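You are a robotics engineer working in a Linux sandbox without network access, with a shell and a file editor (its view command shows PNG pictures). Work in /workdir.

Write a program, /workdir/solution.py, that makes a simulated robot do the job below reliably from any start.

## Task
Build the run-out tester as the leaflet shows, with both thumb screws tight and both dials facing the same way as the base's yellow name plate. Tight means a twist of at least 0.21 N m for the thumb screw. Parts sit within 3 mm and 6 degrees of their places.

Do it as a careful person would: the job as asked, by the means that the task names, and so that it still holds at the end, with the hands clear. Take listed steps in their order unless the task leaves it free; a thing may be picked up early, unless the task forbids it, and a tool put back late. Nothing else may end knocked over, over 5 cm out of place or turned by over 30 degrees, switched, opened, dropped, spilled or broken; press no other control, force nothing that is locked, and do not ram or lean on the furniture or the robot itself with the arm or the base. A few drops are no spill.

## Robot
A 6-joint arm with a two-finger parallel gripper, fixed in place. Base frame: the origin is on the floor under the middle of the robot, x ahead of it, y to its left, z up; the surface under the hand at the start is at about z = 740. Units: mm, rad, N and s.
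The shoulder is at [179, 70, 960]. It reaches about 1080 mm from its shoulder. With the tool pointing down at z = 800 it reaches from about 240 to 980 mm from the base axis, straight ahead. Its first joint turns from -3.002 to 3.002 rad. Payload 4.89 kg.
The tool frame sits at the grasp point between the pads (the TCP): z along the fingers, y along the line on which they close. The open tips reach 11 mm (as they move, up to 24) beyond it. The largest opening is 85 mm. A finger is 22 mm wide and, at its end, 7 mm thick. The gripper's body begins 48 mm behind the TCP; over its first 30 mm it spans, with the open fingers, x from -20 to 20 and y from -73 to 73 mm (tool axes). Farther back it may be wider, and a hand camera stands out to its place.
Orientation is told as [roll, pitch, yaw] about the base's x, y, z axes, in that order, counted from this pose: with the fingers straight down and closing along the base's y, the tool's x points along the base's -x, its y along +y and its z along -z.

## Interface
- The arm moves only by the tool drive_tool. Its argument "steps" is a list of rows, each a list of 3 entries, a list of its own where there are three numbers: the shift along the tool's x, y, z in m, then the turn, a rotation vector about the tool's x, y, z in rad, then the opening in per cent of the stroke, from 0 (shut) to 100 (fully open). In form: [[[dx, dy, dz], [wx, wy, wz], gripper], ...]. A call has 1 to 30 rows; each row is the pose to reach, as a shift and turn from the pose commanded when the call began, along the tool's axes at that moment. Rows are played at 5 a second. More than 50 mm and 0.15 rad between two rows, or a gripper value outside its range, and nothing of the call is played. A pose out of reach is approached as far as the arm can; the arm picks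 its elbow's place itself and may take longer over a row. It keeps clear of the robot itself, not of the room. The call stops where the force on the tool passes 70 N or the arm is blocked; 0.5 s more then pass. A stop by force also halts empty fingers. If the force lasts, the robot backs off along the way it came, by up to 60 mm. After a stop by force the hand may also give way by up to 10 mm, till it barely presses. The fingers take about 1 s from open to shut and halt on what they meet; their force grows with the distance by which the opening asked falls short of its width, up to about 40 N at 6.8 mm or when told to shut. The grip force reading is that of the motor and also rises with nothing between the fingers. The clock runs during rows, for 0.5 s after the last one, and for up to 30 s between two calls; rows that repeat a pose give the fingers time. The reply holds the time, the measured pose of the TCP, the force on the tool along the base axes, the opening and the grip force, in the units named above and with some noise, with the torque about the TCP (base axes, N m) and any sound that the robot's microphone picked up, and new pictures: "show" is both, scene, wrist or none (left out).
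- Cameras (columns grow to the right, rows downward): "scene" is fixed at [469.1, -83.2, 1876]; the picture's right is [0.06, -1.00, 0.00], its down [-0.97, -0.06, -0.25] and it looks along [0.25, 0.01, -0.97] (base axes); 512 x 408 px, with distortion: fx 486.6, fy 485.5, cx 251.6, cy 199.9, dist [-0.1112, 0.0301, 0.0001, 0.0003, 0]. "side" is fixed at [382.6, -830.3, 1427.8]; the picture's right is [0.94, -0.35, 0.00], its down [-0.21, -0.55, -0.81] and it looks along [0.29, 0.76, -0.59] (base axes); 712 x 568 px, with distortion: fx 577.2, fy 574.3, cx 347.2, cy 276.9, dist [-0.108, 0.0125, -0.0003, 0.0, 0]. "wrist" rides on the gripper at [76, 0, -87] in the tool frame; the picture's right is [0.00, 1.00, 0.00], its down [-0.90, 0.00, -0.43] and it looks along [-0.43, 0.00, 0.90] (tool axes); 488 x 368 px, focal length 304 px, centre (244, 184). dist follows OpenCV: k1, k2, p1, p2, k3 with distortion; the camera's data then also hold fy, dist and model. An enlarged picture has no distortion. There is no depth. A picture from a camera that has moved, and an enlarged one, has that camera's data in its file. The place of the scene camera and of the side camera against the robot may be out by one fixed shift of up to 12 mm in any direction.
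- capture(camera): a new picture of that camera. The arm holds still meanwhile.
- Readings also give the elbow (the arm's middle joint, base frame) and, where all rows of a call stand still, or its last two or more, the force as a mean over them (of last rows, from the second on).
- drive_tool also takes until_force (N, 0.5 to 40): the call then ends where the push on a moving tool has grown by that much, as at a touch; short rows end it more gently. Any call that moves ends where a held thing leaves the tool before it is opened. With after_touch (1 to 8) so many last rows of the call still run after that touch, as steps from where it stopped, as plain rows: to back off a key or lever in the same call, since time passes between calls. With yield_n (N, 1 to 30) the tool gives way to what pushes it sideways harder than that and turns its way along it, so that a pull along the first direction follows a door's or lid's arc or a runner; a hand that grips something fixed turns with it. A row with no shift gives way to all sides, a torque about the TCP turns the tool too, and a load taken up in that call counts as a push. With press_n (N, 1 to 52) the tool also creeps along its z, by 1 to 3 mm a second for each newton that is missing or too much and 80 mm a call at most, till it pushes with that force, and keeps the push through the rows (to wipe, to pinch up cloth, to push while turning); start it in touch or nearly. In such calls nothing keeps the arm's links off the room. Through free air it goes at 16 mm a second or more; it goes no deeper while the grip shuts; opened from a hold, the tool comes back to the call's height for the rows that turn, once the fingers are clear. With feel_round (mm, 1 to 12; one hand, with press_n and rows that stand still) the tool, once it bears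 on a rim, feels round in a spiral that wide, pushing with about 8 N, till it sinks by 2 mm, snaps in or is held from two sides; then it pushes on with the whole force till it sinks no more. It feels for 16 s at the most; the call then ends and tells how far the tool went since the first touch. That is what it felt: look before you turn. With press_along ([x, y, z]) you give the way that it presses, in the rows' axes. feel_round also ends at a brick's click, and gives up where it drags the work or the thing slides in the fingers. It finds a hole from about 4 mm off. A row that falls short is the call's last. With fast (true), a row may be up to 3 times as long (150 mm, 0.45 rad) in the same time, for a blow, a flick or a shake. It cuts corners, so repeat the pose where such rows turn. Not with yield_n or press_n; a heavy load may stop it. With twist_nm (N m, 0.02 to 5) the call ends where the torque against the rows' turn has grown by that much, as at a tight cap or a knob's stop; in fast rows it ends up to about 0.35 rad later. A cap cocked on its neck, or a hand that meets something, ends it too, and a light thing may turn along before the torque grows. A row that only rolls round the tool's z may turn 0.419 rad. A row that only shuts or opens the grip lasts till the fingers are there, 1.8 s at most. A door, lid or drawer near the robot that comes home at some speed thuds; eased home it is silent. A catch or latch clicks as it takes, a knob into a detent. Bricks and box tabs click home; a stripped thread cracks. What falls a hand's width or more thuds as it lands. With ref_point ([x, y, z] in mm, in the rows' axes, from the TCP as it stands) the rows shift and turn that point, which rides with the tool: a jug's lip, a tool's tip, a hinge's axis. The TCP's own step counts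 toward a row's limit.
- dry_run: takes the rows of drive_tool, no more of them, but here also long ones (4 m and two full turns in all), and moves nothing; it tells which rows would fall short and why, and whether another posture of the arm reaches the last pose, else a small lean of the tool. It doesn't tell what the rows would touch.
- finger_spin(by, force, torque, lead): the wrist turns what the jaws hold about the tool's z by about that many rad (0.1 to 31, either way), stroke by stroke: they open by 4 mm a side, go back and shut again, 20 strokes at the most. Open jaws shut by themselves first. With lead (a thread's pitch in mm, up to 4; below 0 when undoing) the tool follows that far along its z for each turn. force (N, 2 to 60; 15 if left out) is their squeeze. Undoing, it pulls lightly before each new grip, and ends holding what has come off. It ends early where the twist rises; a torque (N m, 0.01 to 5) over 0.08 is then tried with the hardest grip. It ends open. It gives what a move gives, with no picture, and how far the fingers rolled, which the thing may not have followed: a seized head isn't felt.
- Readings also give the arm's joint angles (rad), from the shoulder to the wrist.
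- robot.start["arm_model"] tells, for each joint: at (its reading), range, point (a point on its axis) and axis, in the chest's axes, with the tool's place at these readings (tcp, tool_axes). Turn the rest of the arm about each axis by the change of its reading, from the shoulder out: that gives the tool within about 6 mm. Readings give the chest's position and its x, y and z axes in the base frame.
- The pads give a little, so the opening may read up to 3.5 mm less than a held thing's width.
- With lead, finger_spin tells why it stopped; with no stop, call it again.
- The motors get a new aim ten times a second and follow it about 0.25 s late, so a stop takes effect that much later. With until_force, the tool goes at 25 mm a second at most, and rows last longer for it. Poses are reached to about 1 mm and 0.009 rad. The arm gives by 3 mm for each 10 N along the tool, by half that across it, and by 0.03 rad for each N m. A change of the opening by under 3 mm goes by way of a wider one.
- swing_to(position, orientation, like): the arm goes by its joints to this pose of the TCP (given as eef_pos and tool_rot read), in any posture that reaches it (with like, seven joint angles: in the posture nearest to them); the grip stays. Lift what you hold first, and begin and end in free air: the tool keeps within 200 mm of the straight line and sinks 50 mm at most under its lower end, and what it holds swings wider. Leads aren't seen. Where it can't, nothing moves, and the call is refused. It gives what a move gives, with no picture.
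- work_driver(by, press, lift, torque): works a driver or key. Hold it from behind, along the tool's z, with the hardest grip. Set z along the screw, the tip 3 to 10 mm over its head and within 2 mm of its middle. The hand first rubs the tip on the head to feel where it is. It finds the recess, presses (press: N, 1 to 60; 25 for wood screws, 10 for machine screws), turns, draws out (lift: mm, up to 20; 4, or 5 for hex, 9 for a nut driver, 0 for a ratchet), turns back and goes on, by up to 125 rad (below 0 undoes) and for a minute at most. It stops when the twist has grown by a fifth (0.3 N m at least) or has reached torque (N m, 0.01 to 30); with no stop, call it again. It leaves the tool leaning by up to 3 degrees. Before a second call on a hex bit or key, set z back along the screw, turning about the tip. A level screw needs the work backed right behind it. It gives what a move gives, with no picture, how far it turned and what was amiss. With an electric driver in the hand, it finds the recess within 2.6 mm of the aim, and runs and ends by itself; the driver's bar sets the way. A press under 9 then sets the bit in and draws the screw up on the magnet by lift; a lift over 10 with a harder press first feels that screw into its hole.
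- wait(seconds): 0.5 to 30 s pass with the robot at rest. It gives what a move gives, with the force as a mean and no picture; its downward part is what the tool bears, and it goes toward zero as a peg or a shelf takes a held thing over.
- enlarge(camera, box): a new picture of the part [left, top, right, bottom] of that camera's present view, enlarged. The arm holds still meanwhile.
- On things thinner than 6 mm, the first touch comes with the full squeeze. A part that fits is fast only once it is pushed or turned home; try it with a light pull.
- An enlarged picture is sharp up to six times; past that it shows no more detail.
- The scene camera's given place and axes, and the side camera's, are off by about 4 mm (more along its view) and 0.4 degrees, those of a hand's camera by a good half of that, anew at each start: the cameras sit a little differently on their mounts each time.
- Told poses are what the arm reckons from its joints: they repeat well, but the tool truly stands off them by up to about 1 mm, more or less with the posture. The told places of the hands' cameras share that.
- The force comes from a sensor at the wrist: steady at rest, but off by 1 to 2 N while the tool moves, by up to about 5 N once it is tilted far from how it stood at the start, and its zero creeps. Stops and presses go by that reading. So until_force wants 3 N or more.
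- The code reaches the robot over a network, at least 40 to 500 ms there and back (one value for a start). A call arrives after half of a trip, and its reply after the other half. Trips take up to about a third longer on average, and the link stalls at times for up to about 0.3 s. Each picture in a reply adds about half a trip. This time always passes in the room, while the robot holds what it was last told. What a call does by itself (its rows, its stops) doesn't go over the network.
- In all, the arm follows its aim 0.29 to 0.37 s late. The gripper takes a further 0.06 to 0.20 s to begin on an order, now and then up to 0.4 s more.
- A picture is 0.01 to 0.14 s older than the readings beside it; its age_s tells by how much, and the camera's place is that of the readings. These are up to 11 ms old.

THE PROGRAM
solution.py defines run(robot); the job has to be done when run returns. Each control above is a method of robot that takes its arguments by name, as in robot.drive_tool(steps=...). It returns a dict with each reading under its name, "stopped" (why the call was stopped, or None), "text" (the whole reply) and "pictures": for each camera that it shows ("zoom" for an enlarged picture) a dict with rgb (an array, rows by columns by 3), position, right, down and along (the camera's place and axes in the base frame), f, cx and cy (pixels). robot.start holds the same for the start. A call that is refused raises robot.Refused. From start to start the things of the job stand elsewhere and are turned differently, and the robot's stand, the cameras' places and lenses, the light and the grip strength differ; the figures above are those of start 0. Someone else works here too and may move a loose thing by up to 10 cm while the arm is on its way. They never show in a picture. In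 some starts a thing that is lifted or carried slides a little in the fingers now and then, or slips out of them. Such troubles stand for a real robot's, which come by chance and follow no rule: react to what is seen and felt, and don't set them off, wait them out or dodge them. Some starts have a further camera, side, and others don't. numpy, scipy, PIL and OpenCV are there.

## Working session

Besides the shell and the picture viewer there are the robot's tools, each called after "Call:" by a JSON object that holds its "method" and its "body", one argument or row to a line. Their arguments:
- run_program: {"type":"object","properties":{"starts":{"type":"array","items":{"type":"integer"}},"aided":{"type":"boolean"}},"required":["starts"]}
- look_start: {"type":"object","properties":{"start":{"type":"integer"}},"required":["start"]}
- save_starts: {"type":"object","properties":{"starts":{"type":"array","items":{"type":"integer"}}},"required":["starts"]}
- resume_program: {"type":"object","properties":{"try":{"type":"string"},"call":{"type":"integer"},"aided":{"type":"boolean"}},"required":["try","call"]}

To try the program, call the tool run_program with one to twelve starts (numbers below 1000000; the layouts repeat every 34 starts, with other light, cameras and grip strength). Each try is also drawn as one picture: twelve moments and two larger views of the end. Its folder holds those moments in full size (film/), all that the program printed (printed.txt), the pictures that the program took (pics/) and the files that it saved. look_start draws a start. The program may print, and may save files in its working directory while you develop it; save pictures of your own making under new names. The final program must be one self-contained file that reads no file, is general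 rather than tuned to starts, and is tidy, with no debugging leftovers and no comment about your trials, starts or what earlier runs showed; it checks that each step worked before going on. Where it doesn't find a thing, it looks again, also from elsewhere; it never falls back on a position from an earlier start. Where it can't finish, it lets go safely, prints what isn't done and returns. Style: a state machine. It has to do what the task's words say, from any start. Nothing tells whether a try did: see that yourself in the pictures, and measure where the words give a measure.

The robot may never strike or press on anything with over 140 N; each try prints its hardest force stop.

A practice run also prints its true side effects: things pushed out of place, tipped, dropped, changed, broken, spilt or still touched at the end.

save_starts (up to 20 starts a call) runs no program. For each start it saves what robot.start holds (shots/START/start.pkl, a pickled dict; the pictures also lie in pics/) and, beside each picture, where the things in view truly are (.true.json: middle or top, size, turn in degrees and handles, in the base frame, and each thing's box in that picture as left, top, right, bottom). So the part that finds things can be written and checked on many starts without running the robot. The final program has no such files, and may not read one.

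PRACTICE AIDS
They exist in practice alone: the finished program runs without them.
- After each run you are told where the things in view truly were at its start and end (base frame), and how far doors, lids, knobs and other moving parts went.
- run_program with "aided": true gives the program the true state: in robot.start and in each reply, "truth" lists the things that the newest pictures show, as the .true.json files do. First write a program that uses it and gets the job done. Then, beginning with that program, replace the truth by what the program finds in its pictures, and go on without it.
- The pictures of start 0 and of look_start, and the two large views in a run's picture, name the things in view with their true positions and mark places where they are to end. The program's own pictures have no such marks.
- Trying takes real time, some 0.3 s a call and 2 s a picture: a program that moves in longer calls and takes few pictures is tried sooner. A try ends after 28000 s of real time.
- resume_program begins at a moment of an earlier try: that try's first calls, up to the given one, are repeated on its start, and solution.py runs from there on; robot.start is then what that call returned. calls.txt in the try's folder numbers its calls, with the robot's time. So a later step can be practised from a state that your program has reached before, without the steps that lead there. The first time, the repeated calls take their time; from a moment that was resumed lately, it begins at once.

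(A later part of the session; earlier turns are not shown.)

```bash
cd /workdir; cat src/b_shapes.py; cat dev/hooks.py dev/brief.py dev/show.py
```

```text
# ---------------------------------------------------------------- shapes
# An edge sample is a row: point, tangent and the normals of its two faces.

def ring(centre, radius, normals, step):
    """Edge samples of a level circle; its normals are given as (outward, up)."""
    count = max(12, int(2 * np.pi * radius / step))
    a = np.arange(count) * 2 * np.pi / count
    out = np.c_[np.cos(a), np.sin(a), 0 * a]
    return np.hstack([centre + radius * out, np.cross(EZ, out)] + [out * r + EZ * z for r, z in normals])


def line(a, b, normals, step):
    a, b = np.asarray(a, float), np.asarray(b, float)
    count = max(2, int(norm(b - a) / step))
    points = a + np.outer((np.arange(count) + 0.5) / count, b - a)
    return np.hstack([points, np.tile(np.concatenate([unit(b - a), *normals]), (count, 1))])


def placed(edges, T):
    return (edges.reshape(-1, 4, 3) @ T[:3, :3].T).reshape(-1, 12) + np.r_[T[:3, 3], np.zeros(9)]


class Turned:
    """A solid of revolution about z; its outline (r, z) runs out, up and in again."""

    def __init__(self, outline, at=np.eye(4), step=1.5):
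        self.outline, self.at, self.step = np.array(outline, float), at, step
        r, z = self.outline.T
        top = np.argmax(z) + 1
        self.heights, self.radii = z[:top] + 1e-6 * np.arange(top), r[:top]
        self.bore = r.min()
        d = unit(np.roll(self.outline, -1, 0) - self.outline)
        self.normals = np.c_[d[:, 1], -d[:, 0]]
        self.creases = np.vstack([ring(z[i] * EZ, r[i], self.normals[[i - 1, i]], step)
                                  for i in range(len(r)) if r[i] > 0 and abs(d[i] @ d[i - 1]) < 0.95])
        self.walls = [(r[i], z[i], z[i + 1]) for i in range(top - 1)
                      if abs(r[i] - r[i + 1]) < 0.01 and z[i + 1] - z[i] > 2.5]
        self.hulls = [np.vstack([ring(z[k] * EZ, r[k], [], 4.0)[:, :3] for k in (i, i + 1)])
                      for i in range(top - 1) if z[i + 1] > z[i]]

    def edges(self, eye):
        rows, far = [self.creases], np.hypot(eye[0], eye[1])
        for r, low, high in self.walls:
            for side in (-1, 1) if far > r else ():
                rim = r * heading(azimuth(eye) + side * np.arccos(r / far))
                rows.append(line(rim + low * EZ, rim + high * EZ, [unit(eye - rim)] * 2, self.step * 0.7))
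        return np.vstack(rows)

    def inside(self, p, grow):
        r, z = np.hypot(p[..., 0], p[..., 1]), p[..., 2]
        reach = np.interp(z, self.heights, self.radii)
        if grow > 0:
            reach = np.max([np.interp(z + d, self.heights, self.radii) for d in (-grow, 0, grow)], 0)
        return ((z > self.heights[0] - grow) & (z < self.heights[-1] + grow) & (r < reach + grow)
                & ((r > self.bore - grow) | (self.bore == 0)))

    def skin(self, step):
        """Points all over the outside, with their normals."""
        rows = []
        for a, b, n in zip(self.outline, self.outline[1:], self.normals):
            rows += [ring(z * EZ, r, [n], step) for r, z in spaced(a, b, step) if r > 0]
        return np.vstack(rows)[:, [0, 1, 2, 6, 7, 8]]


class Block:
    """A box on its foot, with holes (x, y, radius, chamfer) from the top and a bevel or a notch along x."""

    def __init__(self, size, holes=(), bevel=0.0, notch=0.0, at=np.eye(4), step=3.0):
        self.size, self.holes, self.notch, self.at = np.array(size, float), holes, notch, at
        a, b, h = size[0] / 2, size[1] / 2, size[2]
        rows = []
        for s, t in product((-1, 1), (-1, 1)):
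            corner, inset = np.array([s * a, t * b, 0]), bevel * np.array([s, t, 0])
            x_mid, y_mid = corner * [0, 1, 0], corner * [1, 0, 0]
            top, shoulder, dip = h * EZ, (h - bevel) * EZ, t * notch * EY
            rows += [line(corner, x_mid, [t * EY, -EZ], step), line(corner, y_mid, [s * EX, -EZ], step),
                     line(corner + shoulder, x_mid + shoulder, [t * EY, EZ], step),
                     line(corner + shoulder, y_mid + shoulder + dip, [s * EX, EZ], step),
                     line(corner, corner + shoulder, [s * EX, t * EY], step)]
            if bevel:
                rows += [line(corner - inset + top, (corner - inset) * way + top, [EZ, EZ], step) for way in (EX, EY)]
            if notch:
                rows += [line(y_mid + top + dip, y_mid + top - notch * EZ, [s * EX, unit(EZ - t * EY)], step),
                         line(y_mid + top + dip, top + dip, [EZ, unit(EZ - t * EY)], step)]
        if notch:
            rows.append(line([-a, 0, h - notch], [a, 0, h - notch], [unit(EZ + EY), unit(EZ - EY)], step))
        for x, y, r, chamfer in holes:
            rows.append(ring([x, y, h], r + chamfer, [(0, 1), (0, 1)], 1.5))
            if chamfer:
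                rows.append(ring([x, y, h - chamfer], r, [(-0.7, 0.7), (-0.7, 0.7)], 1.5))
        self.creases = np.vstack(rows)
        self.hulls = [np.array(list(product((-a, a), (-b, b), (0, h))))]

    def edges(self, eye):
        return self.creases

    def inside(self, p, grow):
        x, y, z = np.moveaxis(p, -1, 0)
        roof = self.size[2] - np.clip(self.notch - abs(y), 0, None)
        within = (abs(x) < self.size[0] / 2 + grow) & (abs(y) < self.size[1] / 2 + grow) & (z > -grow) & (z < roof + grow)
        for a, b, r, chamfer in self.holes:
            within &= np.hypot(x - a, y - b) > r + np.clip(z - self.size[2] + chamfer, 0, None) - grow
        return within

    def skin(self, step):
        """Points all over the outside, with their normals."""
        low = -self.size * [0.5, 0.5, 0]
        high = low + self.size
        grid = np.array(list(product(*(spaced(a, b, step) for a, b in zip(low, high)))))
        normals = np.isclose(grid, high) * 1.0 - np.isclose(grid, low)
        return np.c_[grid, unit(normals)][normals.any(1) & self.inside(grid, 0.01)]


class Shape:
    """The model of a thing. For a part, z is up as it is built in and the origin is at its foot.

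    marks are edges drawn on it. painted tells which of its points have its colour, and trim which others are black.
    """

    def __init__(self, name, colour, solids, marks=None, painted=None, trim=None, spacing=3.0):
        self.name, self.colour, self.solids, self.marks = name, colour, solids, marks
        self.round = len(solids) == 1 and isinstance(solids[0], Turned)
        skins = [(s.at, s.skin(spacing)) for s in solids]
        self.points = np.vstack([apply(T, k[:, :3]) for T, k in skins])
        self.normals = np.vstack([k[:, 3:] @ T[:3, :3].T for T, k in skins])
        self.painted = painted(self.points) if painted else np.ones(len(self.points), bool)
        self.trim = trim(self.points) if trim else np.zeros(len(self.points), bool)
        self.low, self.high = self.points.min(0), self.points.max(0)
        self.middle = (self.low + self.high) / 2
        self.radius = norm(self.points - self.middle).max()

    def inside(self, p, grow=-0.25):
        within = np.all((p > self.low - 0.5 - grow) & (p < self.high + 0.5 + grow), -1)
        q = p[within]
        within[within] = np.any([s.inside(apply(inv(s.at), q), grow) for s in self.solids], 0)
        return within

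    def hulls(self, T):
        return [apply(T @ s.at, points) for s in self.solids for points in s.hulls]

    def edges(self, eye):
        """Points and tangents of the edges that face an eye, all in the shape's own frame."""
        rows = [] if self.marks is None else [self.marks]
        for s in self.solids:
            rows.append(placed(s.edges(apply(inv(s.at), eye)), s.at))
        e = np.vstack(rows)
        sight = unit(eye - e[:, :3])
        facing = np.maximum((sight * e[:, 6:9]).sum(1), (sight * e[:, 9:]).sum(1)) > 0.05
        return e[facing, :3], e[facing, 3:6]


def rod(radius, length, chamfer):
    r, c = radius, chamfer
    return [(0, 0), (r - c, 0), (r, c), (r, length - c), (r - c, length), (0, length)]


BASE_TOP, SOCKET_DEPTH = 27.0, 6.0
DOWEL_HOLES = [(x, y) for x in (-66, 66) for y in (20, -20)]
STOP_X, PILLAR_X, BUSH_X = -97.0, 132.0, 38.0
DIAL_CENTRE = 70.0
DIAL_FACE = pose([0, 0, DIAL_CENTRE], rot(90 * DEG * EX))
LEAFLET_SHEET = turn(-60 * DEG * EY)
FLAT = [(0, 1), (0, 1)]

BASE = Shape("tester base", "slate", [Block(
    (320, 100, BASE_TOP), [(x, y, 6.3, 1.0) for x, y in DOWEL_HOLES + [(STOP_X, 0)]]
    + [(x, 0, 13.3, 1.0) for x in (-PILLAR_X, PILLAR_X)], bevel=1.2, step=6.0)],
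    np.vstack([ring([x, 0, BASE_TOP - SOCKET_DEPTH], 4.3, FLAT, 1.5) for x in (-PILLAR_X, PILLAR_X)]))
BRIDGE = Shape("bridge", "blue", [Block(
    (296, 29.6, 12), [(0, 0, 5.5, 1.0)] + [(x, 0, 7.5, 1.0) for x in (-BUSH_X, BUSH_X)]
    + [(x, 0, 8.0, 1.0) for x in (-PILLAR_X, PILLAR_X)], step=4.0)])
VEE = Shape("vee block", "black", [Block((24, 62, 34), [(0, y, 6.55, 1.0) for y in (-20, 20)], notch=10, step=2.0)],
            np.vstack([ring([0, y, 0], 7.5, [(0, -1), (0, -1)], 1.5) for y in (-20, 20)]))
DOWEL = Shape("dowel", "steel", [Turned(rod(6, 32, 1.5), step=1.2)])
BAR = Shape("test bar", "steel", [Turned(rod(6, 176, 1.0), step=1.5)])
STOP = Shape("end stop", "brass", [Turned([(0, 0), (4.5, 0), (6, 1.5), (6, 14), (8, 14), (8, 57), (7, 58), (0, 58)])])
PILLAR = Shape("pillar", "steel", [Turned(
    [(4.5, 0), (11.5, 0), (13, 1.5), (13, 64.5), (12.5, 65), (7.5, 65), (7.5, 71.5), (6, 73), (5.3, 73), (4.5, 72.2)])])
COLLAR = Shape("collar", "red", [Turned(
    [(4.5, 0), (6.7, 0), (7.5, 0.8), (7.5, 3), (12.3, 3), (13, 3.7), (13, 12.3), (12.3, 13), (5.7, 13), (4.5, 11.8)])])
BUSH = Shape("bush", "brass", [Turned(
    [(4.2, 0), (6, 0), (7, 1), (7, 11), (10, 11), (10, 19.3), (9.3, 20), (5.45, 20), (4.2, 18.75)])])
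PIN = Shape("orange pin", "orange", [Turned(
    [(0, 0), (3.8, 0), (5, 1.2), (5, 36), (10, 36), (10, 56), (8, 58), (0, 58)])], painted=lambda p: p[:, 2] > 36)
SCREW = Shape("thumb screw", "black", [Turned(
    [(0, 0), (3, 0), (4, 1), (4, 96), (9, 96), (9, 100), (13.3, 100), (14.8, 101.5), (14.8, 114.5), (13.3, 116), (0, 116)])],
    painted=lambda p: p[:, 2] > 96)
DIAL = Shape("dial", "white", [
    Turned([(0, 0), (1, 0), (2, 1.2), (2, 20), (3.2, 20), (4, 20.8), (4, 42), (7, 42), (7, 48), (0, 48)]),
    Turned([(0, -8.6), (22.7, -8.6), (23.5, -7.8), (23.5, 3), (25, 3), (25, 8), (24, 9), (0, 9)], DIAL_FACE),
    Turned([(0, 0), (3.5, 0), (3.5, 8), (2.5, 9), (0, 9)], pose([0, 0, DIAL_CENTRE + 23]))],
    placed(ring([0, 0, 9], 22.6, FLAT, 1.5), DIAL_FACE),
    painted=lambda p: (p[:, 1] < -8.9) & (np.hypot(p[:, 0], p[:, 2] - DIAL_CENTRE) < 21),
    trim=lambda p: (p[:, 1] < -3.5) & (abs(np.hypot(p[:, 0], p[:, 2] - DIAL_CENTRE) - 24.5) < 1))

SCREW_RACK = Shape("screw rack", "white", [Block((230, 60, 52), [(x, 0, 4.3, 0.6) for x in (-80, -27, 27, 91)], step=5.0)])
PIN_RACK = Shape("pin rack", "white", [Block(
    (176, 88, 28), [(x, 24, 6.3, 0.7) for x in (-70, -23, 23, 70)] + [(x, -22.5, 5.4, 0.8) for x in (-40, 40)], step=5.0)])
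CRADLE = Shape("cradle", "wood", [Block((140, 32, 5))] + [Block((12, 32, 13), at=pose([x, 0, 0])) for x in (-60, 60)]
               + [Block((12, 9, 5), at=pose([x, y, 13]), step=2.5) for x, y in product((-60, 60), (-11.5, 11.5))])
LEAFLET = Shape("leaflet", "paper", [Block((297, 420, 3), step=7.0, at=LEAFLET_SHEET @ pose([148.5, 0, 0]))], placed(np.vstack(
    [line([x, -201.5, 3], [x, 201.5, 3], [EZ, EZ], 7.0) for x in np.linspace(6.5, 267, 4)]
    + [line([6.5, y, 3], [267, y, 3], [EZ, EZ], 7.0) for y in np.linspace(-201.5, 201.5, 5)]), LEAFLET_SHEET), spacing=7.0)
NAME_PLATE = np.array(list(product((-26, 26), (-52, -28), (8, BASE_TOP))))


@dataclass(eq=False)
class Thing:
    """A thing on the table, and how far its pose is to be trusted: 1 once the hand camera has borne it out."""
    shape: Shape
    T: np.ndarray
    built: bool = False
    trust: float = 1.0

    @property
    def middle(self):
        return apply(self.T, self.shape.middle)

    @property
    def points(self):
        return apply(self.T, self.shape.points)
# ======================= development instrumentation (not part of the final program)
import pickle as _pk, time as _tm, os as _os, traceback as _tb, sys as _sys
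np.set_printoptions(precision=2, suppress=True, linewidth=200)
_log = None; _N = dict(calls=0, photo=0, t0=_tm.time()); _JOB = [None]
def LOG(*a):
    global _log
    if _log is None: _log = open('log.txt', 'w')
    _log.write(' '.join(('%.2f' % x) if isinstance(x, (float, np.floating)) else str(x) for x in a) + '\n'); _log.flush()
_STD = ('time_s', 'eef_pos', 'tool_rot', 'contact_force', 'ft_torque', 'width', 'gripper_force', 'joint angles', 'elbow', 'chest position', 'chest axes')
class _Proxy:
    def __init__(s, r): s.r = r; s.start = r.start; s.truth = None
    def __getattr__(s, name):
        if name == 'Refused': return s.r.Refused
        def call(**k):
            _N['calls'] += 1
            r = getattr(s.r, name)(**k)
            if r.get('truth'): s.truth = r['truth']
            if 'eef_pos' in r:
                extra = [l for l in r['text'].split('\n') if l.split(':')[0] not in _STD and l.strip() and not l.startswith(('mean force','joints allow','hardest press','stops so far','stopped in'))]
                LOG('   #%d' % _N['calls'], name[:5], len(k.get('steps', [])), {a: b for a, b in k.items() if a not in ('steps', 'press_along')} or '', 't%.0f' % r['time_s'], r['eef_pos'], 'F', r['contact_force'], *(['T', r['ft_torque']] if name != 'drive_tool' else []), 'w', r['width'], (r['stopped'] or '').replace('the force on the tool changed by as much as was asked; the commanded pose now lies on the row\'s line, as far along as the tool got','TOUCH'), extra or '')
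            return r
        return call
_fit = fit
_items = []
def fit(shape, T, views, *a, **k):
    f = _fit(shape, T, views, *a, **k)
    who = _sys._getframe(1).f_code.co_name
    if who == 'measure_mate': who = 'aim'
    if who == 'look' and shape is not _JOB[0].part.shape: who = 'nb'
    if who == 'account_for': who = 'nb'
    if who == '<dictcomp>' or who == 'find_in_seat': who = 'check'
    if who not in ('explain_patch', '<genexpr>', '<listcomp>', 'likeliest_pose', 'fit_propped'):
        LOG('   fit', who, shape.name, 'score', f.score, 'n', f.samples, 'moved', apply(f.T, shape.middle) - apply(T, shape.middle), 'rot', rotvec(f.T[:3, :3] @ T[:3, :3].T) / DEG, 'at', apply(f.T, shape.middle))
        _items.append((shape.name, f.T, f.score, [(getattr(v, 'tag', None) or _TAG.get(id(v.rgb)), v.T) for v in views], who))
    return f
_TAG = {}; _KEEP = []
_photo = Arm.photo
def _photo2(self, *a, **k):
    v = _photo(self, *a, **k); _N['photo'] += 1; v.tag = 'p%03d' % _N['photo']; _TAG[id(v.rgb)] = v.tag; _KEEP[:] = _KEEP[-8:] + [v.rgb]
    _os.makedirs('views', exist_ok=True)
    cv2.imwrite('views/%s.png' % v.tag, v.rgb[..., ::-1])
    j = _JOB[0]
    _pk.dump(dict(T=v.T, f=v.f, centre=v.centre, tool=self.T, width=self.width, opening=self.opening, in_hand=j.in_hand, gain=j.gain, things=[(t.shape.name, t.T, t.built, t is j.part) for t in j.things], truth=self.robot.truth), open('views/%s.pkl' % v.tag, 'wb'))
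    LOG('   photo', v.tag, '#%d' % _N['calls'], 'f', round(v.f)); return v
Arm.photo = _photo2
_isc = in_standard_colours
def in_standard_colours(view, *a):
    v, g = _isc(view, *a); v.tag = getattr(view, 'tag', None); return v, g
_map = Arm.scene_map
def _map2(self):
    v = _map(self); _N['photo'] += 1; v.tag = 'p%03d' % _N['photo']; _os.makedirs('views', exist_ok=True)
    cv2.imwrite('views/%s.png' % v.tag, np.clip(v.rgb[..., ::-1], 0, 255).astype(np.uint8))
    _pk.dump(dict(T=v.T, f=v.f, centre=v.centre, truth=self.robot.truth, scene=True, error=_JOB[0].scene_error), open('views/%s.pkl' % v.tag, 'wb')); LOG('   map', v.tag); return v
Arm.scene_map = _map2
_find = Chart.find
def _find2(self, shape, *a):
    fs = _find(self, shape, *a)
    for f in fs[:_sys._getframe(1).f_code.co_name == 'look']: LOG('   find', shape.name, f.score, apply(f.T, shape.middle), 'z', f.T[:3, 2], 'next', [('%.2f' % g.score, '%.1f' % g.T[2, 2]) for g in fs[1:3]])
    return fs
Chart.find = _find2
_lk = likeliest_pose
def likeliest_pose(shape, finds, charts, others):
    _pk.dump((shape.name, [(f.T, f.score, f.handicap) for f in finds], [c.view.tag for c in charts], [(t.shape.name, t.T) for t in others]), open('likely%03d.pkl' % _N['photo'], 'wb'))
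    f = _lk(shape, finds, charts, others); LOG('   likeliest', f.score, apply(f.T, shape.middle), 'z', f.T[:3, 2])
    _items.append((shape.name, f.T, f.score, [(c.view.tag, c.view.T) for c in charts], 'final')); return f
_prop = fit_propped
def fit_propped(shape, uv, charts, screens):
    _pk.dump((shape.name, uv, [c.view.tag for c in charts], [(t.shape.name, t.T) for t in _JOB[0].things]), open('propped%03d_%s.pkl' % (_N['photo'], shape.name[-3:]), 'wb'))
    t = _tm.time(); f = _prop(shape, uv, charts, screens); LOG('   propped', shape.name, f.score, apply(f.T, shape.middle), 'z', f.T[:3, 2], '%.0f s' % (_tm.time() - t))
    _items.append((shape.name, f.T, f.score, [(c.view.tag, c.view.T) for c in charts], 'propped')); return f
_stock = Job.take_stock
def _stock2(self, chart, least):
    n = list(self.things); _stock(self, chart, least)
    new = [t for t in self.things if t not in n]
    if new or self.missing(): LOG('   stock', '; '.join('%s %.2f %s' % (t.shape.name.split()[-1], t.trust, np.rint(t.middle).astype(int)) for t in new), 'MISSING' if self.missing() else '', *[s.name for s in self.missing()])
Job.take_stock = _stock2
def _wrap(name):
    f = getattr(Job, name)
    def g(self):
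        _JOB[0] = self
        LOG('==', name, self.seat and '%d:%s' % (self.seats.index(self.seat), self.seat.shape.name), self.part and self.part.shape.name, 'aside' if self.waiting else '', 'call', _N['calls'], 'real %.0f' % (_tm.time() - _N['t0']))
        _os.makedirs('states', exist_ok=True)
        if name in ('choose', 'insert', 'tighten', 'look'): _pk.dump(_dump(self), open('states/%04d_%s.pkl' % (_N['calls'], name), 'wb'))
        if STOP_AT(self, name): return None
        try: nxt = f(self)
        finally: _pk.dump(_items, open('fits.pkl', 'wb'))
        if name == 'plan' and self.move:
            m = self.move; LOG('   move cost', m.cost, 'w', m.width, 'open', m.take.opening, 'take', m.take.cost, 'tilt %.0f' % (angle_between(m.take.T[:3, 2], -EZ) / DEG), 'G', grasps_of(self.part.shape)[0][m.grasp][:3, 2:].T.ravel(), 'aside' if m.aside else '')
        return nxt
    g.__name__ = name; setattr(Job, name, g)
_SH = {s.name: s for s in [*STOCK, LEAFLET]}
def _dump(j):
    ix = lambda t: j.things.index(t) if t in j.things else None
    d = {k: v for k, v in j.__dict__.items() if not callable(v) and k not in ('arm', 'seats', 'things', 'base', 'seat', 'part', 'phantoms', 'waiting', 'move', 'leave', 'uncovered', 'spots')}
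    flat = lambda o: o and {k: (flat(v) if isinstance(v, Stance) else v) for k, v in o.__dict__.items()}
    return dict(d=d, things=[dict(t.__dict__, shape=t.shape.name) for t in j.things], base=ix(j.base), part=ix(j.part), seat=j.seat and j.seats.index(j.seat), seats=[ix(s.part) for s in j.seats],
                move=flat(j.move), leave=flat(getattr(j, 'leave', None)), arm={k: getattr(j.arm, k) for k in ('goal', 'opening', 'in_step', 'mount')}, lens=(j.arm.lens.rgb.shape, j.arm.lens.f, j.arm.lens.centre), q=j.arm.q)
def _restore(j, s):
    j.__dict__.update(s['d']); j.waiting = []; j.things = [Thing(**dict(t, shape=_SH[t['shape']])) for t in s['things']]
    at = lambda i: None if i is None else j.things[i]
    j.base, j.part, j.seat = at(s['base']), at(s['part']), None if s['seat'] is None else j.seats[s['seat']]
    for seat, i in zip(j.seats, s['seats']): seat.part = at(i)
    j.move = s['move'] and Move(**dict({'source': None, **s['move']}, take=Stance(**s['move']['take']))); j.leave = s['leave'] and Stance(**s['leave'])
    j.arm.__dict__.update(s['arm']); j.arm.lens = View(np.zeros(s['lens'][0], np.uint8), np.eye(4), *s['lens'][1:])
STATES = [n for n in ('survey', 'sweep', 'choose', 'look', 'plan', 'pick', 'carry', 'aim', 'put_down', 'insert', 'check', 'tighten', 'finish', 'inspect', 'search', 'scan_', 'give_up', 'nudge', 'set_aside') if hasattr(Job, n)]
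for _n in STATES: _wrap(_n)
_sb = Job.setback
def _sb2(self, what, w=1): LOG('!! setback', what); return _sb(self, what, w)
Job.setback = _sb2
STOP_AT = lambda job, name: False
RESUME = None
_run = run
def run(robot):
    try:
        if not RESUME: return _run(_Proxy(robot))
        first = _pk.load(open('/workdir/shots/0/start.pkl', 'rb')); p = _Proxy(robot); p.start = dict(first, **{k: v for k, v in robot.start.items() if k != 'pictures'})
        job = Job(p); _restore(job, _pk.load(open(RESUME, 'rb'))); state = getattr(job, RESUME[:-4].split('/')[-1][5:]); _N['calls'] = int(RESUME.split('/')[-1][:4])
        job.seat.setbacks = 0; job.arm.read(p.wait(seconds=0.5))
        while state: state = state()
    except Exception:
        LOG(_tb.format_exc()); print(_tb.format_exc()[-600:])
"""brief.py run_dir [from_seat]: one line per part move"""
import sys,re
for d in sys.argv[1:]:
    print('#####',d); out='';chk=[]
    L=open(f'/workdir/runs/{d}/log.txt').read().split('\n'); st=''
    def nums(s): return re.findall(r'-?\d+\.?\d*(?:e-?\d+)?',s)
    def vec(l,key): return ','.join('%.1f'%float(x) for x in nums(l.split(key)[1].split(']')[0]))
    for i,l in enumerate(L):
        w=l.split()
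        if not w: continue
        if chk and not l.startswith('   fit check'):
            out+=' chk%.2f z%s'%max(chk); chk=[]
        if w[0]=='==':
            st=w[1]
            if st in('nudge','look','survey','finish','sweep','inspect','give_up'):
                if out: print(out)
                out='%s %s #%s r%s'%(st[:6],' '.join(w[2:-4]).replace('None',''),w[-3],w[-1])
            elif st not in('plan','pick','carry','aim','check','choose'): out+=' '+st[:3].upper()
        elif w[0]=='!!': out+=' !!'+' '.join(w[2:])
        elif w[0]=='fit':
            sc=float(l.split('score')[1].split()[0])
            if w[1]=='nb' or w[1]=='likeliest_pose': pass
            elif w[1]=='check': chk.append((sc,vec(l,' at ').split(',')[2]))
            elif w[1]=='measure_in_hand': out+=' hand%.2f(%s;%s)'%(sc,vec(l,'moved'),vec(l,'rot').split(',')[1])
            elif w[1] in('pick','aim'): out+=' %s%.2f(%s)'%(w[1][0],sc,','.join(vec(l,'moved').split(',')[:2]))
            else: out+=' %s%.2f'%(w[1][0],sc)
        elif w[0]=='likeliest': out+=' two'+w[1]
        elif w[0]=='find' and st=='look': out+=' f'+re.search(r' (-?\d\.\d\d) ',l).group(1)
        elif w[0]=='move': out+=' cost%s t%s'%(w[2],l.split('tilt')[1].split()[0])+(' ASIDE' if 'aside' in l else '')
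        elif w[0][0]=='#':
            if 'feel' in l: out+=' FEEL'
            if st in('insert',) and ('press_n' in l or 'until' in l): out+=' z%s F(%s)'%(nums(l.split('[')[1])[2],vec(l,' F '))
            tail=l.split(' w ')[1].split(' ',1)[1].strip() if ' w ' in l else ''
            tail=re.sub(r"\[.hardest press of base[^\]]*\]","",tail).strip()
            if tail and "TOUCH" not in tail: out+=' {%s}'%tail[:170]
        elif w[0] in('Traceback','File') or 'Error' in l: out+='\n'+l
    print(out)
"""show.py run tag... : saved views with the last fit drawn on them"""
from util import *
SH={s.name:s for s in [*STOCK,LEAFLET]}
def view(run,tag):
    d=pickle.load(open(f'/workdir/runs/{run}/views/{tag}.pkl','rb')); rgb=cv2.imread(f'/workdir/runs/{run}/views/{tag}.png')[...,::-1].copy()
    v=View(rgb,d['T'],d['f'],d['centre'])
    if d.get('scene'):
        v.rgb=rgb.astype(np.float32)
        if d['error'] is not None: v.T=d['error']@v.T
    else: v.screens=[(hand_shape(round(d['width']+1.5*(d['opening']<d['width']-3))),d['tool'])]
    v.d=d; v.things=[Thing(SH[n],T,b) for n,T,b,_ in d.get('things',[])]; v.part=next((t for t,x in zip(v.things,d.get('things',[])) if x[3]),None)
    return v
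def drawn(run,tag,plain=False):
    v=view(run,tag); im=np.clip(v.rgb,0,255).astype(np.uint8); best={}
    im=(255*(im/255.)**0.75).astype(np.uint8)
    for name,T,score,views,who in pickle.load(open(f'/workdir/runs/{run}/fits.pkl','rb')):
        for t,VT in views:
            if t==tag and (name not in best or score>best[name][0] or who not in('check','leaning')): best[name]=(score,T,VT)
    for name,(score,T,VT) in ({} if plain else best).items():
        w=View(v.rgb,VT,v.f,v.centre,[(s,inv(v.T@inv(VT))@P) for s,P in v.screens] if gap(VT,v.T)[0]>50 else v.screens)
        p=Probe(w,SH[name],T,1)
        for (a,b),k in zip(p.uv,p.support(T)): cv2.circle(im,(int(a*8-4),int(b*8-4)),8,(0,255,0) if k>.4 else (255,0,255),-1,cv2.LINE_AA,3)
    cv2.putText(im,run[4:]+' '+tag+' '+' '.join('%.2f'%b[0] for b in best.values()),(3,14),0,.5,(255,255,0),1)
    return im
def world(run,tag,step=1):
    v=view(run,tag); im=(255*(np.clip(v.rgb,0,255)/255.)**0.7).astype(np.uint8)
    for t in v.things:
        T=v.d['tool']@v.d['in_hand'] if t is v.part and v.d['in_hand'] is not None else t.T
        p,_=v.outline(t.shape,T)
        for a,b in v.project(p[::step])[0]: cv2.circle(im,(int(a*8-4),int(b*8-4)),6,(255,0,0) if t is v.part else (0,255,0),-1,cv2.LINE_AA,3)
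    cv2.putText(im,run[4:]+' '+tag,(3,14),0,.5,(255,255,0),1)
    return im
if __name__=='__main__':
    ims=[]
    for a in sys.argv[1:]:
        if '_start' in a: run=a
        elif a.endswith('w'): ims.append(world(run,'p%03d'%int(a[:-1]),2))
        else: ims.append(drawn(run,'p%03d'%int(a.strip('p')),a.endswith('p')))
    sheet(ims,'/tmp/a.png',1480)
```

```bash
cd /workdir; cat src/c_vision.py
```

```text
# ---------------------------------------------------------------- fitting models to pictures

SIGHT_STEPS = np.r_[0.8, 1.6, 2.5, 3.5, np.arange(5, 30, 2.0), np.arange(30, 125, 4.0)]


def sample(image, uv):
    """Values of an image at picture coordinates, whose whole numbers are the pixels' corners."""
    flat = uv.reshape(-1, 2).astype(np.float32) - 0.5
    grid = np.pad(flat, ((0, -len(flat) % 512 + 512), (0, 0))).reshape(-1, 512, 2)
    values = cv2.remap(image, grid, None, cv2.INTER_LINEAR, borderMode=cv2.BORDER_REPLICATE)
    return values.reshape(-1, *image.shape[2:])[:len(flat)].reshape(*uv.shape[:-1], *image.shape[2:])


class View:
    """A pinhole picture, its camera's pose, and the things (shape, pose) that may hide others in it."""

    def __init__(self, rgb, T, f, centre, screens=()):
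        self.rgb, self.T, self.f, self.centre = rgb, T, f, np.asarray(centre, float)
        self.size = np.array(rgb.shape[1::-1])
        self.screens = list(screens)

    @property
    def eye(self):
        return self.T[:3, 3]

    def project(self, points):
        c = (points - self.eye) @ self.T[:3, :3]
        depth = np.maximum(c[..., 2], 1e-3)
        return c[..., :2] / depth[..., None] * self.f + self.centre, depth

    def on_level(self, uv, z):
        """The points of height z that are seen at these picture coordinates."""
        xy = (np.asarray(uv, float) - self.centre) / self.f
        rays = np.concatenate([xy, np.ones_like(xy[..., :1])], -1) @ self.T[:3, :3].T
        return self.eye + rays * (z - self.eye[2]) / rays[..., 2:]

    def cover(self, hulls, grow=0):
        """The mask of the pixels that convex bodies cover, grown by so many pixels."""
        mask = np.zeros(self.size[::-1], np.uint8)
        for points in hulls:
            uv, depth = self.project(points)
            if (depth > 10).sum() > 2:
                corners = cv2.convexHull(np.clip(uv[depth > 10], -2e4, 2e4).astype(np.int32))
                cv2.fillConvexPoly(mask, corners, 1)
                if grow:
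                    cv2.polylines(mask, [corners], True, int(grow > 0), 2 * abs(grow))
        return mask > 0

    def frames(self, uv, margin=2):
        return np.all((uv > margin) & (uv < self.size - margin), -1)

    @cached_property
    def slopes(self):
        """Gradients of the three colours along u and v, in units of the picture's grain or of a soft shadow."""
        image = cv2.GaussianBlur(self.rgb.astype(np.float32), (0, 0), 0.8)
        level = np.sqrt(cv2.blur(image.mean(2), (3, 3)) + 30)[..., None]
        du, dv = (cv2.Scharr(image, -1, *d) / (32 * level) for d in ((1, 0), (0, 1)))
        size = np.sqrt((du[::3, ::3] ** 2).sum(2))
        grain = np.clip(np.median(size[size > 0]) if size.any() else 0, 0.06, 0.1)
        return du / np.float32(grain), dv / np.float32(grain)

    def unhidden(self, points, shape, T, screens=()):
        """Which points of a thing the camera can see."""
        seen, sights = self.frames(self.project(points)[0]), unit(self.eye - points)
        rays = points[seen, None] + sights[seen, None] * SIGHT_STEPS[:, None]
        seen[seen] = ~shape.inside(apply(inv(T), rays)).any(1)
        for other, where in [*self.screens, *screens]:
            offsets = apply(where, other.middle) - points
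            along = (offsets * sights).sum(1)
            behind = seen & (norm(offsets - along[:, None] * sights) < other.radius) & (along > -other.radius)
            if behind.any():
                steps = along[behind, None] + np.linspace(-1, 1, 60) * other.radius
                steps = np.clip(steps, 0.8, norm(self.eye - points[behind])[:, None])
                rays = points[behind, None] + sights[behind, None] * steps[..., None]
                seen[behind] = ~other.inside(apply(inv(where), rays)).any(1)
        return seen

    def outline(self, shape, T, screens=()):
        """The visible edge samples of a thing: points and their normals in the picture."""
        points, tangents = shape.edges(apply(inv(T), self.eye))
        points, tangents = apply(T, points), tangents @ T[:3, :3].T
        uv, depth = self.project(points)
        along = (self.project(points + 0.1 * tangents)[0] - uv) * depth[:, None] / (0.1 * self.f)
        keep = self.unhidden(points, shape, T, screens) & (norm(along) > 0.2)
        return points[keep], unit(along[keep])[:, ::-1] * [1, -1]


class Probe:
    """The edges that a picture holds across the outline of a thing."""

    def __init__(self, view, shape, T, reach, screens=()):
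        self.view = view
        points, self.normals = view.outline(shape, T, screens)
        self.local = apply(inv(T), points)
        self.uv, depth = view.project(points)
        self.pixel = depth / view.f
        half = int(np.clip(reach / np.median(self.pixel) if len(points) else 0, 4, 60))
        steps = np.arange(-half, half + 1.0)
        at = self.uv[:, None] + steps[:, None] * self.normals[:, None]
        du, dv = (sample(s, at) for s in view.slopes)
        nu, nv = self.normals.T[..., None, None]
        across = norm(du * nu + dv * nv)
        strength = (across - 1.5 * norm(dv * nu - du * nv))[:, 1:-1] * view.frames(at[:, 1:-1])
        a, b, c = across[:, :-2], across[:, 1:-1], across[:, 2:]
        peaks = np.where((b >= a) & (b > c), np.clip(strength - 2, 0, None), 0)
        best = np.argsort(-peaks, 1)[:, :8]
        offsets = steps[1:-1] + 0.5 * (a - c) / np.minimum(a - 2 * b + c, -1e-6)
        self.offsets = np.take_along_axis(offsets, best, 1)
        peaks = np.take_along_axis(peaks, best, 1)
        self.weights = peaks / (peaks + 3)

    def match(self, T, blur):
        """For each sample: its point, the way across its edge, how far off the edge is, and the trust in that."""
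        view, points = self.view, apply(T, self.local)
        uv, depth = view.project(points)
        misses = (self.offsets - ((uv - self.uv) * self.normals).sum(1)[:, None]) * self.pixel[:, None]
        width = np.maximum(blur, 0.7 * self.pixel)
        w = self.weights * np.exp(-0.5 * (misses / width[:, None]) ** 2)
        total = w.sum(1)
        across = np.c_[self.normals, -((uv - view.centre) * self.normals).sum(1) / view.f] @ view.T[:3, :3].T
        return points, across, (w * misses).sum(1) / (total + 1e-9), total / (total + 0.15) / width ** 2

    def support(self, T):
        """For each sample, how well the picture bears it out, from 0 to 1."""
        uv = self.view.project(apply(T, self.local))[0]
        misses = self.offsets - ((uv - self.uv) * self.normals).sum(1)[:, None]
        width = np.maximum(0.3 / self.pixel, 0.9)[:, None]
        return (np.sqrt(self.weights) * np.exp(-0.5 * (misses / width) ** 2)).max(1, initial=0)


@dataclass
class Fit:
    T: np.ndarray
    score: float
    samples: int


def fit(shape, T, views, shift, tilt, reach=3.0, screens=()):
    """Refines a pose. shift and tilt tell how far it may be off along and about the views' x, y and z."""
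    prior = np.diag(np.r_[np.broadcast_to(tilt, 3), np.broadcast_to(shift, 3)] ** -2.0) * 6
    start, first = T, apply(T, shape.middle)
    for blurs in ((reach, reach * 0.7, reach * 0.5, reach * 0.35), (reach * 0.3, reach * 0.2, 0.3), (0.25, 0.2, 0.2)):
        probes = [Probe(v, shape, T, 2.5 * blurs[0], screens) for v in views]
        for blur in np.repeat(blurs, 2):
            middle = apply(T, shape.middle)
            points, across, misses, trust = map(np.concatenate, zip(*(p.match(T, max(blur, 0.2)) for p in probes)))
            J = np.c_[np.cross(points - middle, across), across]
            drift = np.r_[rotvec(T[:3, :3] @ start[:3, :3].T), middle - first]
            H = J.T @ (J * trust[:, None]) + prior
            if shape.round:
                H[:3, :3] += 1e6 * np.outer(T[:3, 2], T[:3, 2])
            step = np.linalg.solve(H, J.T @ (trust * misses) - prior @ drift)
            T = shifted(turned_about(T, middle, rot(step[:3])), step[3:])
    support = np.concatenate([p.support(T) for p in probes])
    return Fit(T, support.sum() / (len(support) + 5), len(support))


def fit_mount(shape, T, views, reach=5.0):
    """Fits the error of a camera's given pose together with the place and heading of a thing that it saw.

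    The views are corrected in place. Returns the correction, in the camera's own frame, and the thing's fit.
    """
    error, prior = np.eye(4), np.diag(np.r_[[0.006] * 3, [3.0] * 3, 1, 50, 50] ** -2.0)
    for blurs in ((reach, reach * 0.7, reach * 0.5), (reach * 0.4, reach * 0.25, 0.6), (0.5, 0.4, 0.3), (0.3, 0.25, 0.2)):
        probes = [Probe(v, shape, T, 2.5 * blurs[0]) for v in views]
        for blur in np.repeat(blurs, 3):
            H, g = prior.copy(), -prior @ np.r_[rotvec(error[:3, :3]), error[:3, 3], 0, 0, 0]
            for probe in probes:
                points, across, misses, trust = probe.match(T, blur)
                R, trust = probe.view.T[:3, :3], trust / max(len(points), 100) * 10
                J = np.c_[-np.cross(points - probe.view.eye, across) @ R, -across @ R,
                          np.cross(points - T[:3, 3], across)[:, 2], across[:, :2]]
                H += J.T @ (J * trust[:, None])
                g += J.T @ (trust * misses)
            step = np.linalg.solve(H, g)
            change = pose(step[3:6], rot(step[:3]))
            error, T = error @ change, shifted(turned_about(T, T[:3, 3], rot(step[6] * EZ)), [*step[7:], 0])
            for view in views:
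                view.T = view.T @ change
    support = np.concatenate([p.support(T) for p in probes])
    return error, Fit(T, support.sum() / (len(support) + 5), len(support))
```

```bash
cd /workdir; python3 dev/brief.py 015_start18 | cut -c1-600 | tail -32; cat runs/015_start18/printed.txt
```

```text
##### 015_start18
survey 0:dowel  #0 r0 c0.58 SEA
look 0:dowel dowel #49 r442 f0.65 l0.71 l0.71 cost1.65 t0 p0.68(-0.3,-0.3) c0.48 hand0.64(0.1,0.2,0.2;-0.2) a0.63(0.0,0.4) INS z816.2 F(0.4,0.5,-0.3) z796.6 F(0.8,0.3,0.3) z795.4 F(-3.0,0.6,13.9) chk0.72 z768.5
look 1:dowel dowel #68 r493 f0.73 l0.79 l0.78 cost1.65 t0 p0.72(-0.0,-0.4) c0.54 hand0.63(0.5,-0.1,0.0;-0.3) a0.69(-0.5,0.2) INS z814.7 F(0.6,0.3,-0.1) z795.9 F(0.1,0.6,1.0) z795.1 F(-3.8,1.7,14.4) chk0.70 z769.9
look 2:dowel dowel #87 r539 f0.68 l0.73 l0.74 cost1.65 t0 p0.70(0.1,-0.3) c0.55 hand0.63(0.5,-0.1,0.2;-0.0) a0.71(-0.0,0.0) INS z814.7 F(0.5,0.6,0.0) z796.0 F(0.2,0.6,0.8) z795.0 F(-3.1,1.2,13.4) chk0.69 z769.7
look 3:dowel dowel #106 r578 f0.72 l0.80 l0.80 cost1.66 t0 p0.74(-0.1,-0.2) c0.51 hand0.69(0.2,-0.1,-0.4;-0.2) a0.69(-0.3,-0.1) INS z814.5 F(0.4,0.7,0.4) z796.2 F(0.2,0.9,1.0) z794.8 F(-3.4,1.3,15.4) chk0.68 z769.1
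look 4:vee block vee block #125 r614 f0.52 l0.49 l0.49 two0.51 cost0.08 t0 p0.65(-0.3,0.3) c0.60 hand0.61(-0.6,-0.1,0.6;-0.0) a0.59(-0.1,0.2) INS z825.9 F(0.0,0.5,-2.4) z802.7 F(0.3,0.5,-1.8) z802.5 F(-2.3,0.8,10.6) chk0.58 z783.9
look 5:vee block vee block #146 r660 f0.60 l0.56 l0.56 cost0.93 t23 p0.61(-0.5,-0.3) c0.57 hand0.71(-0.5,-0.1,0.7;-0.1) a0.58(0.3,-0.5) INS z822.9 F(-1.0,0.0,-4.4) z799.7 F(-0.6,0.4,-3.5) z799.4 F(-2.6,-0.2,10.6) chk0.66 z783.9
look 6:end stop end stop #166 r709 f0.73 l0.59 l0.59 cost11.42 t10 ASIDE p0.60(0.2,-0.0) hand0.63(-0.4,-0.1,0.6;-0.0) PUT
look 6:end stop end stop #182 r739 f0.73 l0.64 l0.64 cost5.29 t60 p0.69(0.2,0.1) c0.60 hand0.61(0.3,-0.0,-0.4;-0.5) a0.57(0.1,0.1) INS z836.0 F(2.0,1.2,1.1) z817.6 F(1.9,1.3,2.2) z817.5 F(0.1,2.4,15.2) chk0.77 z782.7
look 7:test bar test bar #201 r781 f0.69 l0.78 l0.61 cost2.21 t0 p0.46(-0.1,0.1) c0.48 hand0.73(0.0,-0.2,0.1;-0.7) a0.45(-0.1,-0.4) INS z843.6 F(0.7,-0.1,-1.4) z820.1 F(0.8,0.3,1.0) z819.9 F(-2.1,1.0,13.0) z820.0 F(-1.6,2.4,0.0) chk0.75 z793.0
look 8:pillar pillar #225 r886 f0.69 l0.53 l0.52 cost0.00 t0 p0.67(-0.3,-0.3) c0.60 hand0.62(-0.1,-0.1,0.6;0.5) a0.46(0.3,-0.2) INS z841.0 F(0.4,0.7,-0.3) z830.3 F(0.7,0.3,0.6) z829.4 F(-2.4,1.4,14.3) chk0.64 z797.8
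look 9:pillar pillar #244 r937 f0.68 l0.52 l0.52 cost0.43 t22 p0.61(-0.4,-0.1) c0.54 hand0.57(-0.5,-0.1,0.8;1.6) a0.56(0.5,-0.3) INS z839.8 F(-0.7,0.1,-1.2) z828.9 F(-0.4,-0.2,0.8) z828.6 F(1.0,0.1,14.5) chk0.59 z798.3
look 10:bridge bridge #265 r990 f0.67 l0.64 l0.64 two0.64 cost0.13 t0 p0.62(-0.2,-0.3) c0.58 hand0.50(0.2,-0.1,0.9;-0.8) a0.61(0.0,0.0) INS z867.2 F(0.6,0.7,-2.1) z854.5 F(0.3,0.6,-2.1) z854.2 F(-2.9,1.4,12.1) chk0.54 z833.5
look 11:collar collar #286 r1055 f0.78 l0.60 l0.60 cost2.52 t0 p0.73(-0.1,-0.3) c0.62 hand0.76(0.0,-0.1,0.3;-0.6) a0.57(0.8,-0.1) INS z871.8 F(0.6,0.7,0.0) z863.9 F(0.5,1.1,0.4) z863.1 F(-2.9,2.2,15.4) chk0.72 z842.1
look 12:collar collar #305 r1119 f0.78 l0.60 l0.60 cost2.51 t0 p0.78(-0.3,-0.2) c0.42 hand0.75(-0.0,-0.1,0.4;-0.3) a0.58(0.2,-0.7) INS z873.0 F(0.7,0.4,0.3) z864.7 F(0.3,1.0,0.4) z862.9 F(-2.5,1.1,13.7) chk0.76 z841.8
look 13:thumb screw thumb screw #324 r1194 f0.59 l0.46 l0.46 two0.47 cost1.75 t46 p0.47(0.4,-0.1) c0.00 hand0.56(-0.2,-0.1,0.5;-0.6) a0.57(-0.6,-2.0) INS z974.5 F(-1.7,-0.3,-1.4) z915.1 F(-2.0,-0.1,-1.2) z881.4 F(-4.0,-2.4,0.6) z881.1 F(-3.2,-3.3,15.7) chk0.43 z815.1 TIG t0.49 {['fingers rolled: 18.326', 'strokes: 7']} {['fingers rolled: 15.708', 'strokes: 6']} {the twist at the wrist rose to the torque asked for ['fingers rolled: 3.962', 'strokes: 4', 'stopped: the twist at the wrist rose to the torque asked for']}
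look 14:thumb screw thumb screw #353 r1768 f0.48 l0.37 l0.37 two0.46 cost1.91 t46 p0.40(1.3,1.3) c0.70 hand0.58(-0.2,-0.5,0.3;3.2) a0.58(-0.2,-0.7) INS z973.8 F(-1.6,-0.1,-1.1) z965.8 F(-1.3,0.8,0.6) FEEL z962.4 F(-3.7,-2.3,6.1) {['the tool went since the first touch: [-1.1, 3.5, -3.3]']} FEEL z880.9 F(-1.4,0.0,-1.0) {['the tool went since the first touch: [1.7, -6.5, -81.9]']} FEEL z875.9 F(-2.2,0.3,-2.0) {stopped in row 4: the force on the tool passed its limit at 70 N (the readings are from after the stop); the commanded pose is now the measured one} chk0.45 z815.3 TIG t0.48 {['fingers roll
look 15:orange pin orange pin #387 r2372 f0.70 l0.66 l0.66 cost0.72 t15 p0.57(-1.0,-0.5) c0.65 hand0.61(-0.4,-0.1,0.3;-0.9) a0.49(0.2,0.3) INS z908.0 F(0.3,0.2,-0.6) z870.6 F(-0.5,0.6,0.3) z870.4 F(-5.0,3.2,14.4) chk0.69 z833.0
look 16:bush bush #407 r2440 f0.71 l0.53 l0.53 cost3.95 t0 p0.70(0.3,-0.1) c0.62 hand0.68(0.1,-0.1,-0.3;-0.2) a0.56(0.2,0.3) INS z880.4 F(0.9,1.2,0.6) z874.8 F(0.5,1.2,0.1) FEEL z864.9 F(2.2,2.0,0.6) {stopped in row 7: it sank and bears again, or is held from two sides; the commanded pose is now the measured one ['the tool went since the first touch: [-0.6, -0.9, -0.6]} chk0.56 z836.3
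look 17:bush bush #426 r2519 f0.83 l0.72 l0.73 cost4.37 t0 p0.72(0.2,0.4) c0.47 hand0.67(0.2,-0.1,-0.2;-0.1) a0.62(-0.2,0.6) INS z878.8 F(1.1,1.0,0.4) z874.6 F(0.1,1.6,0.4) FEEL z864.3 F(1.5,1.8,0.8) {stopped in row 7: it sank and bears again, or is held from two sides; the commanded pose is now the measured one ['the tool went since the first touch: [-0.6, -1.2, -0.9]} chk0.30 z835.7
look 18:dial dial #445 r2611 f0.66 l0.53 l0.53 cost5.80 t45 p0.59(0.7,-0.1) c0.00 hand0.63(0.2,-0.2,0.2;-0.9) a0.49(-1.9,-1.9) INS z931.7 F(0.8,1.0,-3.8) z886.7 F(0.6,1.5,-2.5) z885.2 F(-0.1,2.0,13.8) chk0.39 z860.6 !!it does not sit right
look 18:dial dial #469 r2711 l0.56 l0.56 two0.37 cost0.87 t0 p0.38(-0.4,-0.6) c0.40 hand0.18(-0.3,-0.0,-0.3;0.9) a0.28(1.2,1.1) INS z928.8 F(0.6,0.6,0.0) z890.6 F(1.5,0.8,0.4) z890.5 F(-1.6,1.5,15.0) FEEL z890.8 F(13.1,-3.2,6.7) {['the tool went since the first touch: [-5.1, -0.9, 0.0]']} FEEL z888.3 F(-1.6,1.1,8.1) {['the tool went since the first touch: [6.9, 4.4, -2.7]']} !!it does not go in hand0.15(-0.1,-0.1,-0.2;2.0) a0.18(-0.2,-0.1) INS z929.8 F(0.5,0.6,2.8) z929.7 F(1.2,1.2,1.6) FEEL z917.9 F(1.1,0.6,1.2) {stopped in row 7: it sank and bears again, or is held from two sides; the comman
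look 18:dial dial #507 r3185 l0.30 l0.35 two0.12 cost0.89 t0 p0.11(-1.9,-0.6) !!it has moved
look 18:dial dial #513 r3216 f0.36 l0.40 l0.43 two0.49 cost6.65 t0 ASIDE p0.44(1.1,-0.0) hand0.52(-0.1,0.5,0.1;-0.1) PUT
look 18:dial dial #531 r3279 f0.61 l0.49 l0.49 two0.52 cost4.85 t60 p0.55(-0.3,0.1) c0.00 hand0.67(-0.2,-0.0,-0.1;-0.8) a0.43(-0.1,0.7) INS z933.6 F(0.9,0.6,-1.9) z889.4 F(1.6,0.8,-1.1) z889.1 F(-0.9,1.6,15.8) FEEL z887.8 F(0.7,0.5,5.4) {['the tool went since the first touch: [-2.3, 1.6, -1.3]']} chk0.38 z860.0 !!it does not sit right
look 18:dial dial #557 r3499 l0.56 l0.54 two0.39 cost0.88 t0 p0.33(-0.3,-0.3) c0.36 hand0.21(-0.4,-0.1,-0.6;2.0) a0.27(0.4,1.5) INS z929.3 F(1.3,0.8,-0.2) z890.7 F(1.7,0.7,0.8) z890.6 F(-2.2,1.2,15.2) FEEL z890.3 F(12.7,-3.2,7.8) {['the tool went since the first touch: [-4.0, -0.5, -0.4]']} FEEL z889.1 F(1.3,0.7,8.6) {['the tool went since the first touch: [0.1, -0.6, -1.5]']} !!it does not go in SET SET
give_u 18:dial dial #581 r3877
finish 18:dial dial #584 r3901
dial: it does not sit right
dial: it does not go in
dial: it does not sit right
dial: it has moved
dial: it does not sit right
dial: it does not go in
Stopped, as there is no room to put it down. Not done: dial, dial.
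```

```bash
cd /workdir; awk '/== look 18:dial/{c++} c==1' runs/015_start18/log.txt | cut -c1-260
```

```text
== look 18:dial dial  call 445 real 2611
   #446 drive 23  t1458 [694.8, -501.6, 872.4] F [0.9, 1.1, 2.2] w 85.20  
   photo p113 #447 f 648
   find dial 0.66 [ 713.73 -478.01  748.8 ] z [-0.22  0.97  0.  ] next []
   fit look dial score 0.53 n 434 moved [-1.   -0.03  0.  ] rot [0.   0.   0.53] at [ 713.73 -478.01  748.8 ]
   fit look dial score 0.53 n 434 moved [ 0. -0.  0.] rot [0. 0. 0.] at [ 713.73 -478.01  748.8 ]
== plan 18:dial dial  call 447 real 2617
   move cost 5.80 w 50 open 66 take 1.11 tilt 45 G [  0.     0.71  -0.71   0.   -18.32  81.08] 
== pick 18:dial dial  call 447 real 2618
   #448 drive 24  t1466 [714.7, -486.8, 857.1] F [0.0, -0.1, -0.4] w 66.50  
   #449 drive 22  t1472 [708.0, -448.9, 821.8] F [-1.0, 0.1, -3.7] w 66.50  
   photo p114 #450 f 554
   fit pick dial score 0.59 n 409 moved [ 0.73 -0.08  0.06] rot [0.   0.   0.22] at [ 714.46 -478.09  748.86]
   #451 drive 1  t1473 [707.7, -449.0, 801.8] F [-0.8, -0.1, -3.6] w 66.50  
   #452 drive 10 {'until_force': 6} t1476 [707.6, -449.1, 766.7] F [-0.9, 0.0, -3.9] w 66.50  
   #453 drive 1  t1478 [707.6, -449.0, 766.8] F [-1.0, 0.0, -3.7] w 49.90  
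   #454 drive 10  t1481 [707.5, -449.4, 821.6] F [-1.2, 0.3, -5.2] w 49.90  
== carry 18:dial dial  call 454 real 2632
   #455 drive 24  t1487 [712.9, -159.1, 938.0] F [0.6, 0.4, -3.6] w 49.90  
   #456 drive 19  t1492 [641.1, 0.5, 971.5] F [0.6, 0.9, -3.9] w 49.90  
   photo p115 #457 f 304
   fit carry tester base score 0.00 n 0 moved [0. 0. 0.] rot [ 0. -0. -0.] at [597.74   6.42 753.24]
== aim 18:dial dial  call 457 real 2644
   #458 drive 6 {'until_force': 8} t1494 [641.1, 0.0, 942.1] F [0.3, 1.2, -3.9] w 49.90  
   photo p116 #459 f 362
   fit measure_in_hand dial score 0.63 n 365 moved [ 0.24 -0.16  0.17] rot [ 0.1  -0.86  0.08] at [ 8.69 -0.16 33.85]
   fit aim bush score 0.49 n 83 moved [-1.88 -1.92  0.  ] rot [ 0. -0.  0.] at [628.39 -16.52 835.43]
== insert 18:dial dial  call 459 real 2647
   #460 drive 4 {'until_force': 8} t1496 [638.3, -2.2, 931.7] F [0.8, 1.0, -3.8] w 49.90  
   #461 drive 28 {'until_force': 8} t1503 [639.3, -1.0, 886.7] F [0.6, 1.5, -2.5] w 49.90 stopped in row 27: TOUCH 
   #462 drive 7 {'press_n': 15} t1505 [639.2, -0.7, 885.2] F [-0.1, 2.0, 13.8] w 49.60  
   #463 drive 3  t1506 [639.0, -1.0, 885.3] F [2.0, 2.5, 0.6] w 49.90  
   #464 drive 1  t1508 [639.1, -0.9, 885.3] F [0.1, 0.7, -2.8] w 60.00  
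   #465 drive 10  t1511 [638.5, -2.6, 939.0] F [0.6, 1.2, -3.0] w 60.00  
== check 18:dial dial  call 465 real 2704
   #466 drive 18  t1516 [608.4, -39.5, 986.8] F [0.3, 0.6, 2.3] w 84.80  
   photo p117 #467 f 1237
   #468 drive 12  t1520 [603.4, 37.8, 975.6] F [0.2, -0.2, -1.0] w 84.80  
   photo p118 #469 f 888
   fit check dial score 0.39 n 324 moved [1.09 1.   6.34] rot [-0.1   0.04  0.06] at [629.6  -15.36 860.6 ]
   fit check dial score 0.38 n 324 moved [1.1  0.98 2.35] rot [-0.06  0.02  0.04] at [629.61 -15.37 860.61]
   fit check dial score 0.33 n 325 moved [ 1.11  1.01 -1.32] rot [-0.04  0.   -0.13] at [629.61 -15.35 860.94]
   fit check dial score 0.14 n 341 moved [-0.76  1.06  2.76] rot [-0.04  0.02  3.83] at [627.74 -15.29 870.03]
!! setback it does not sit right
```

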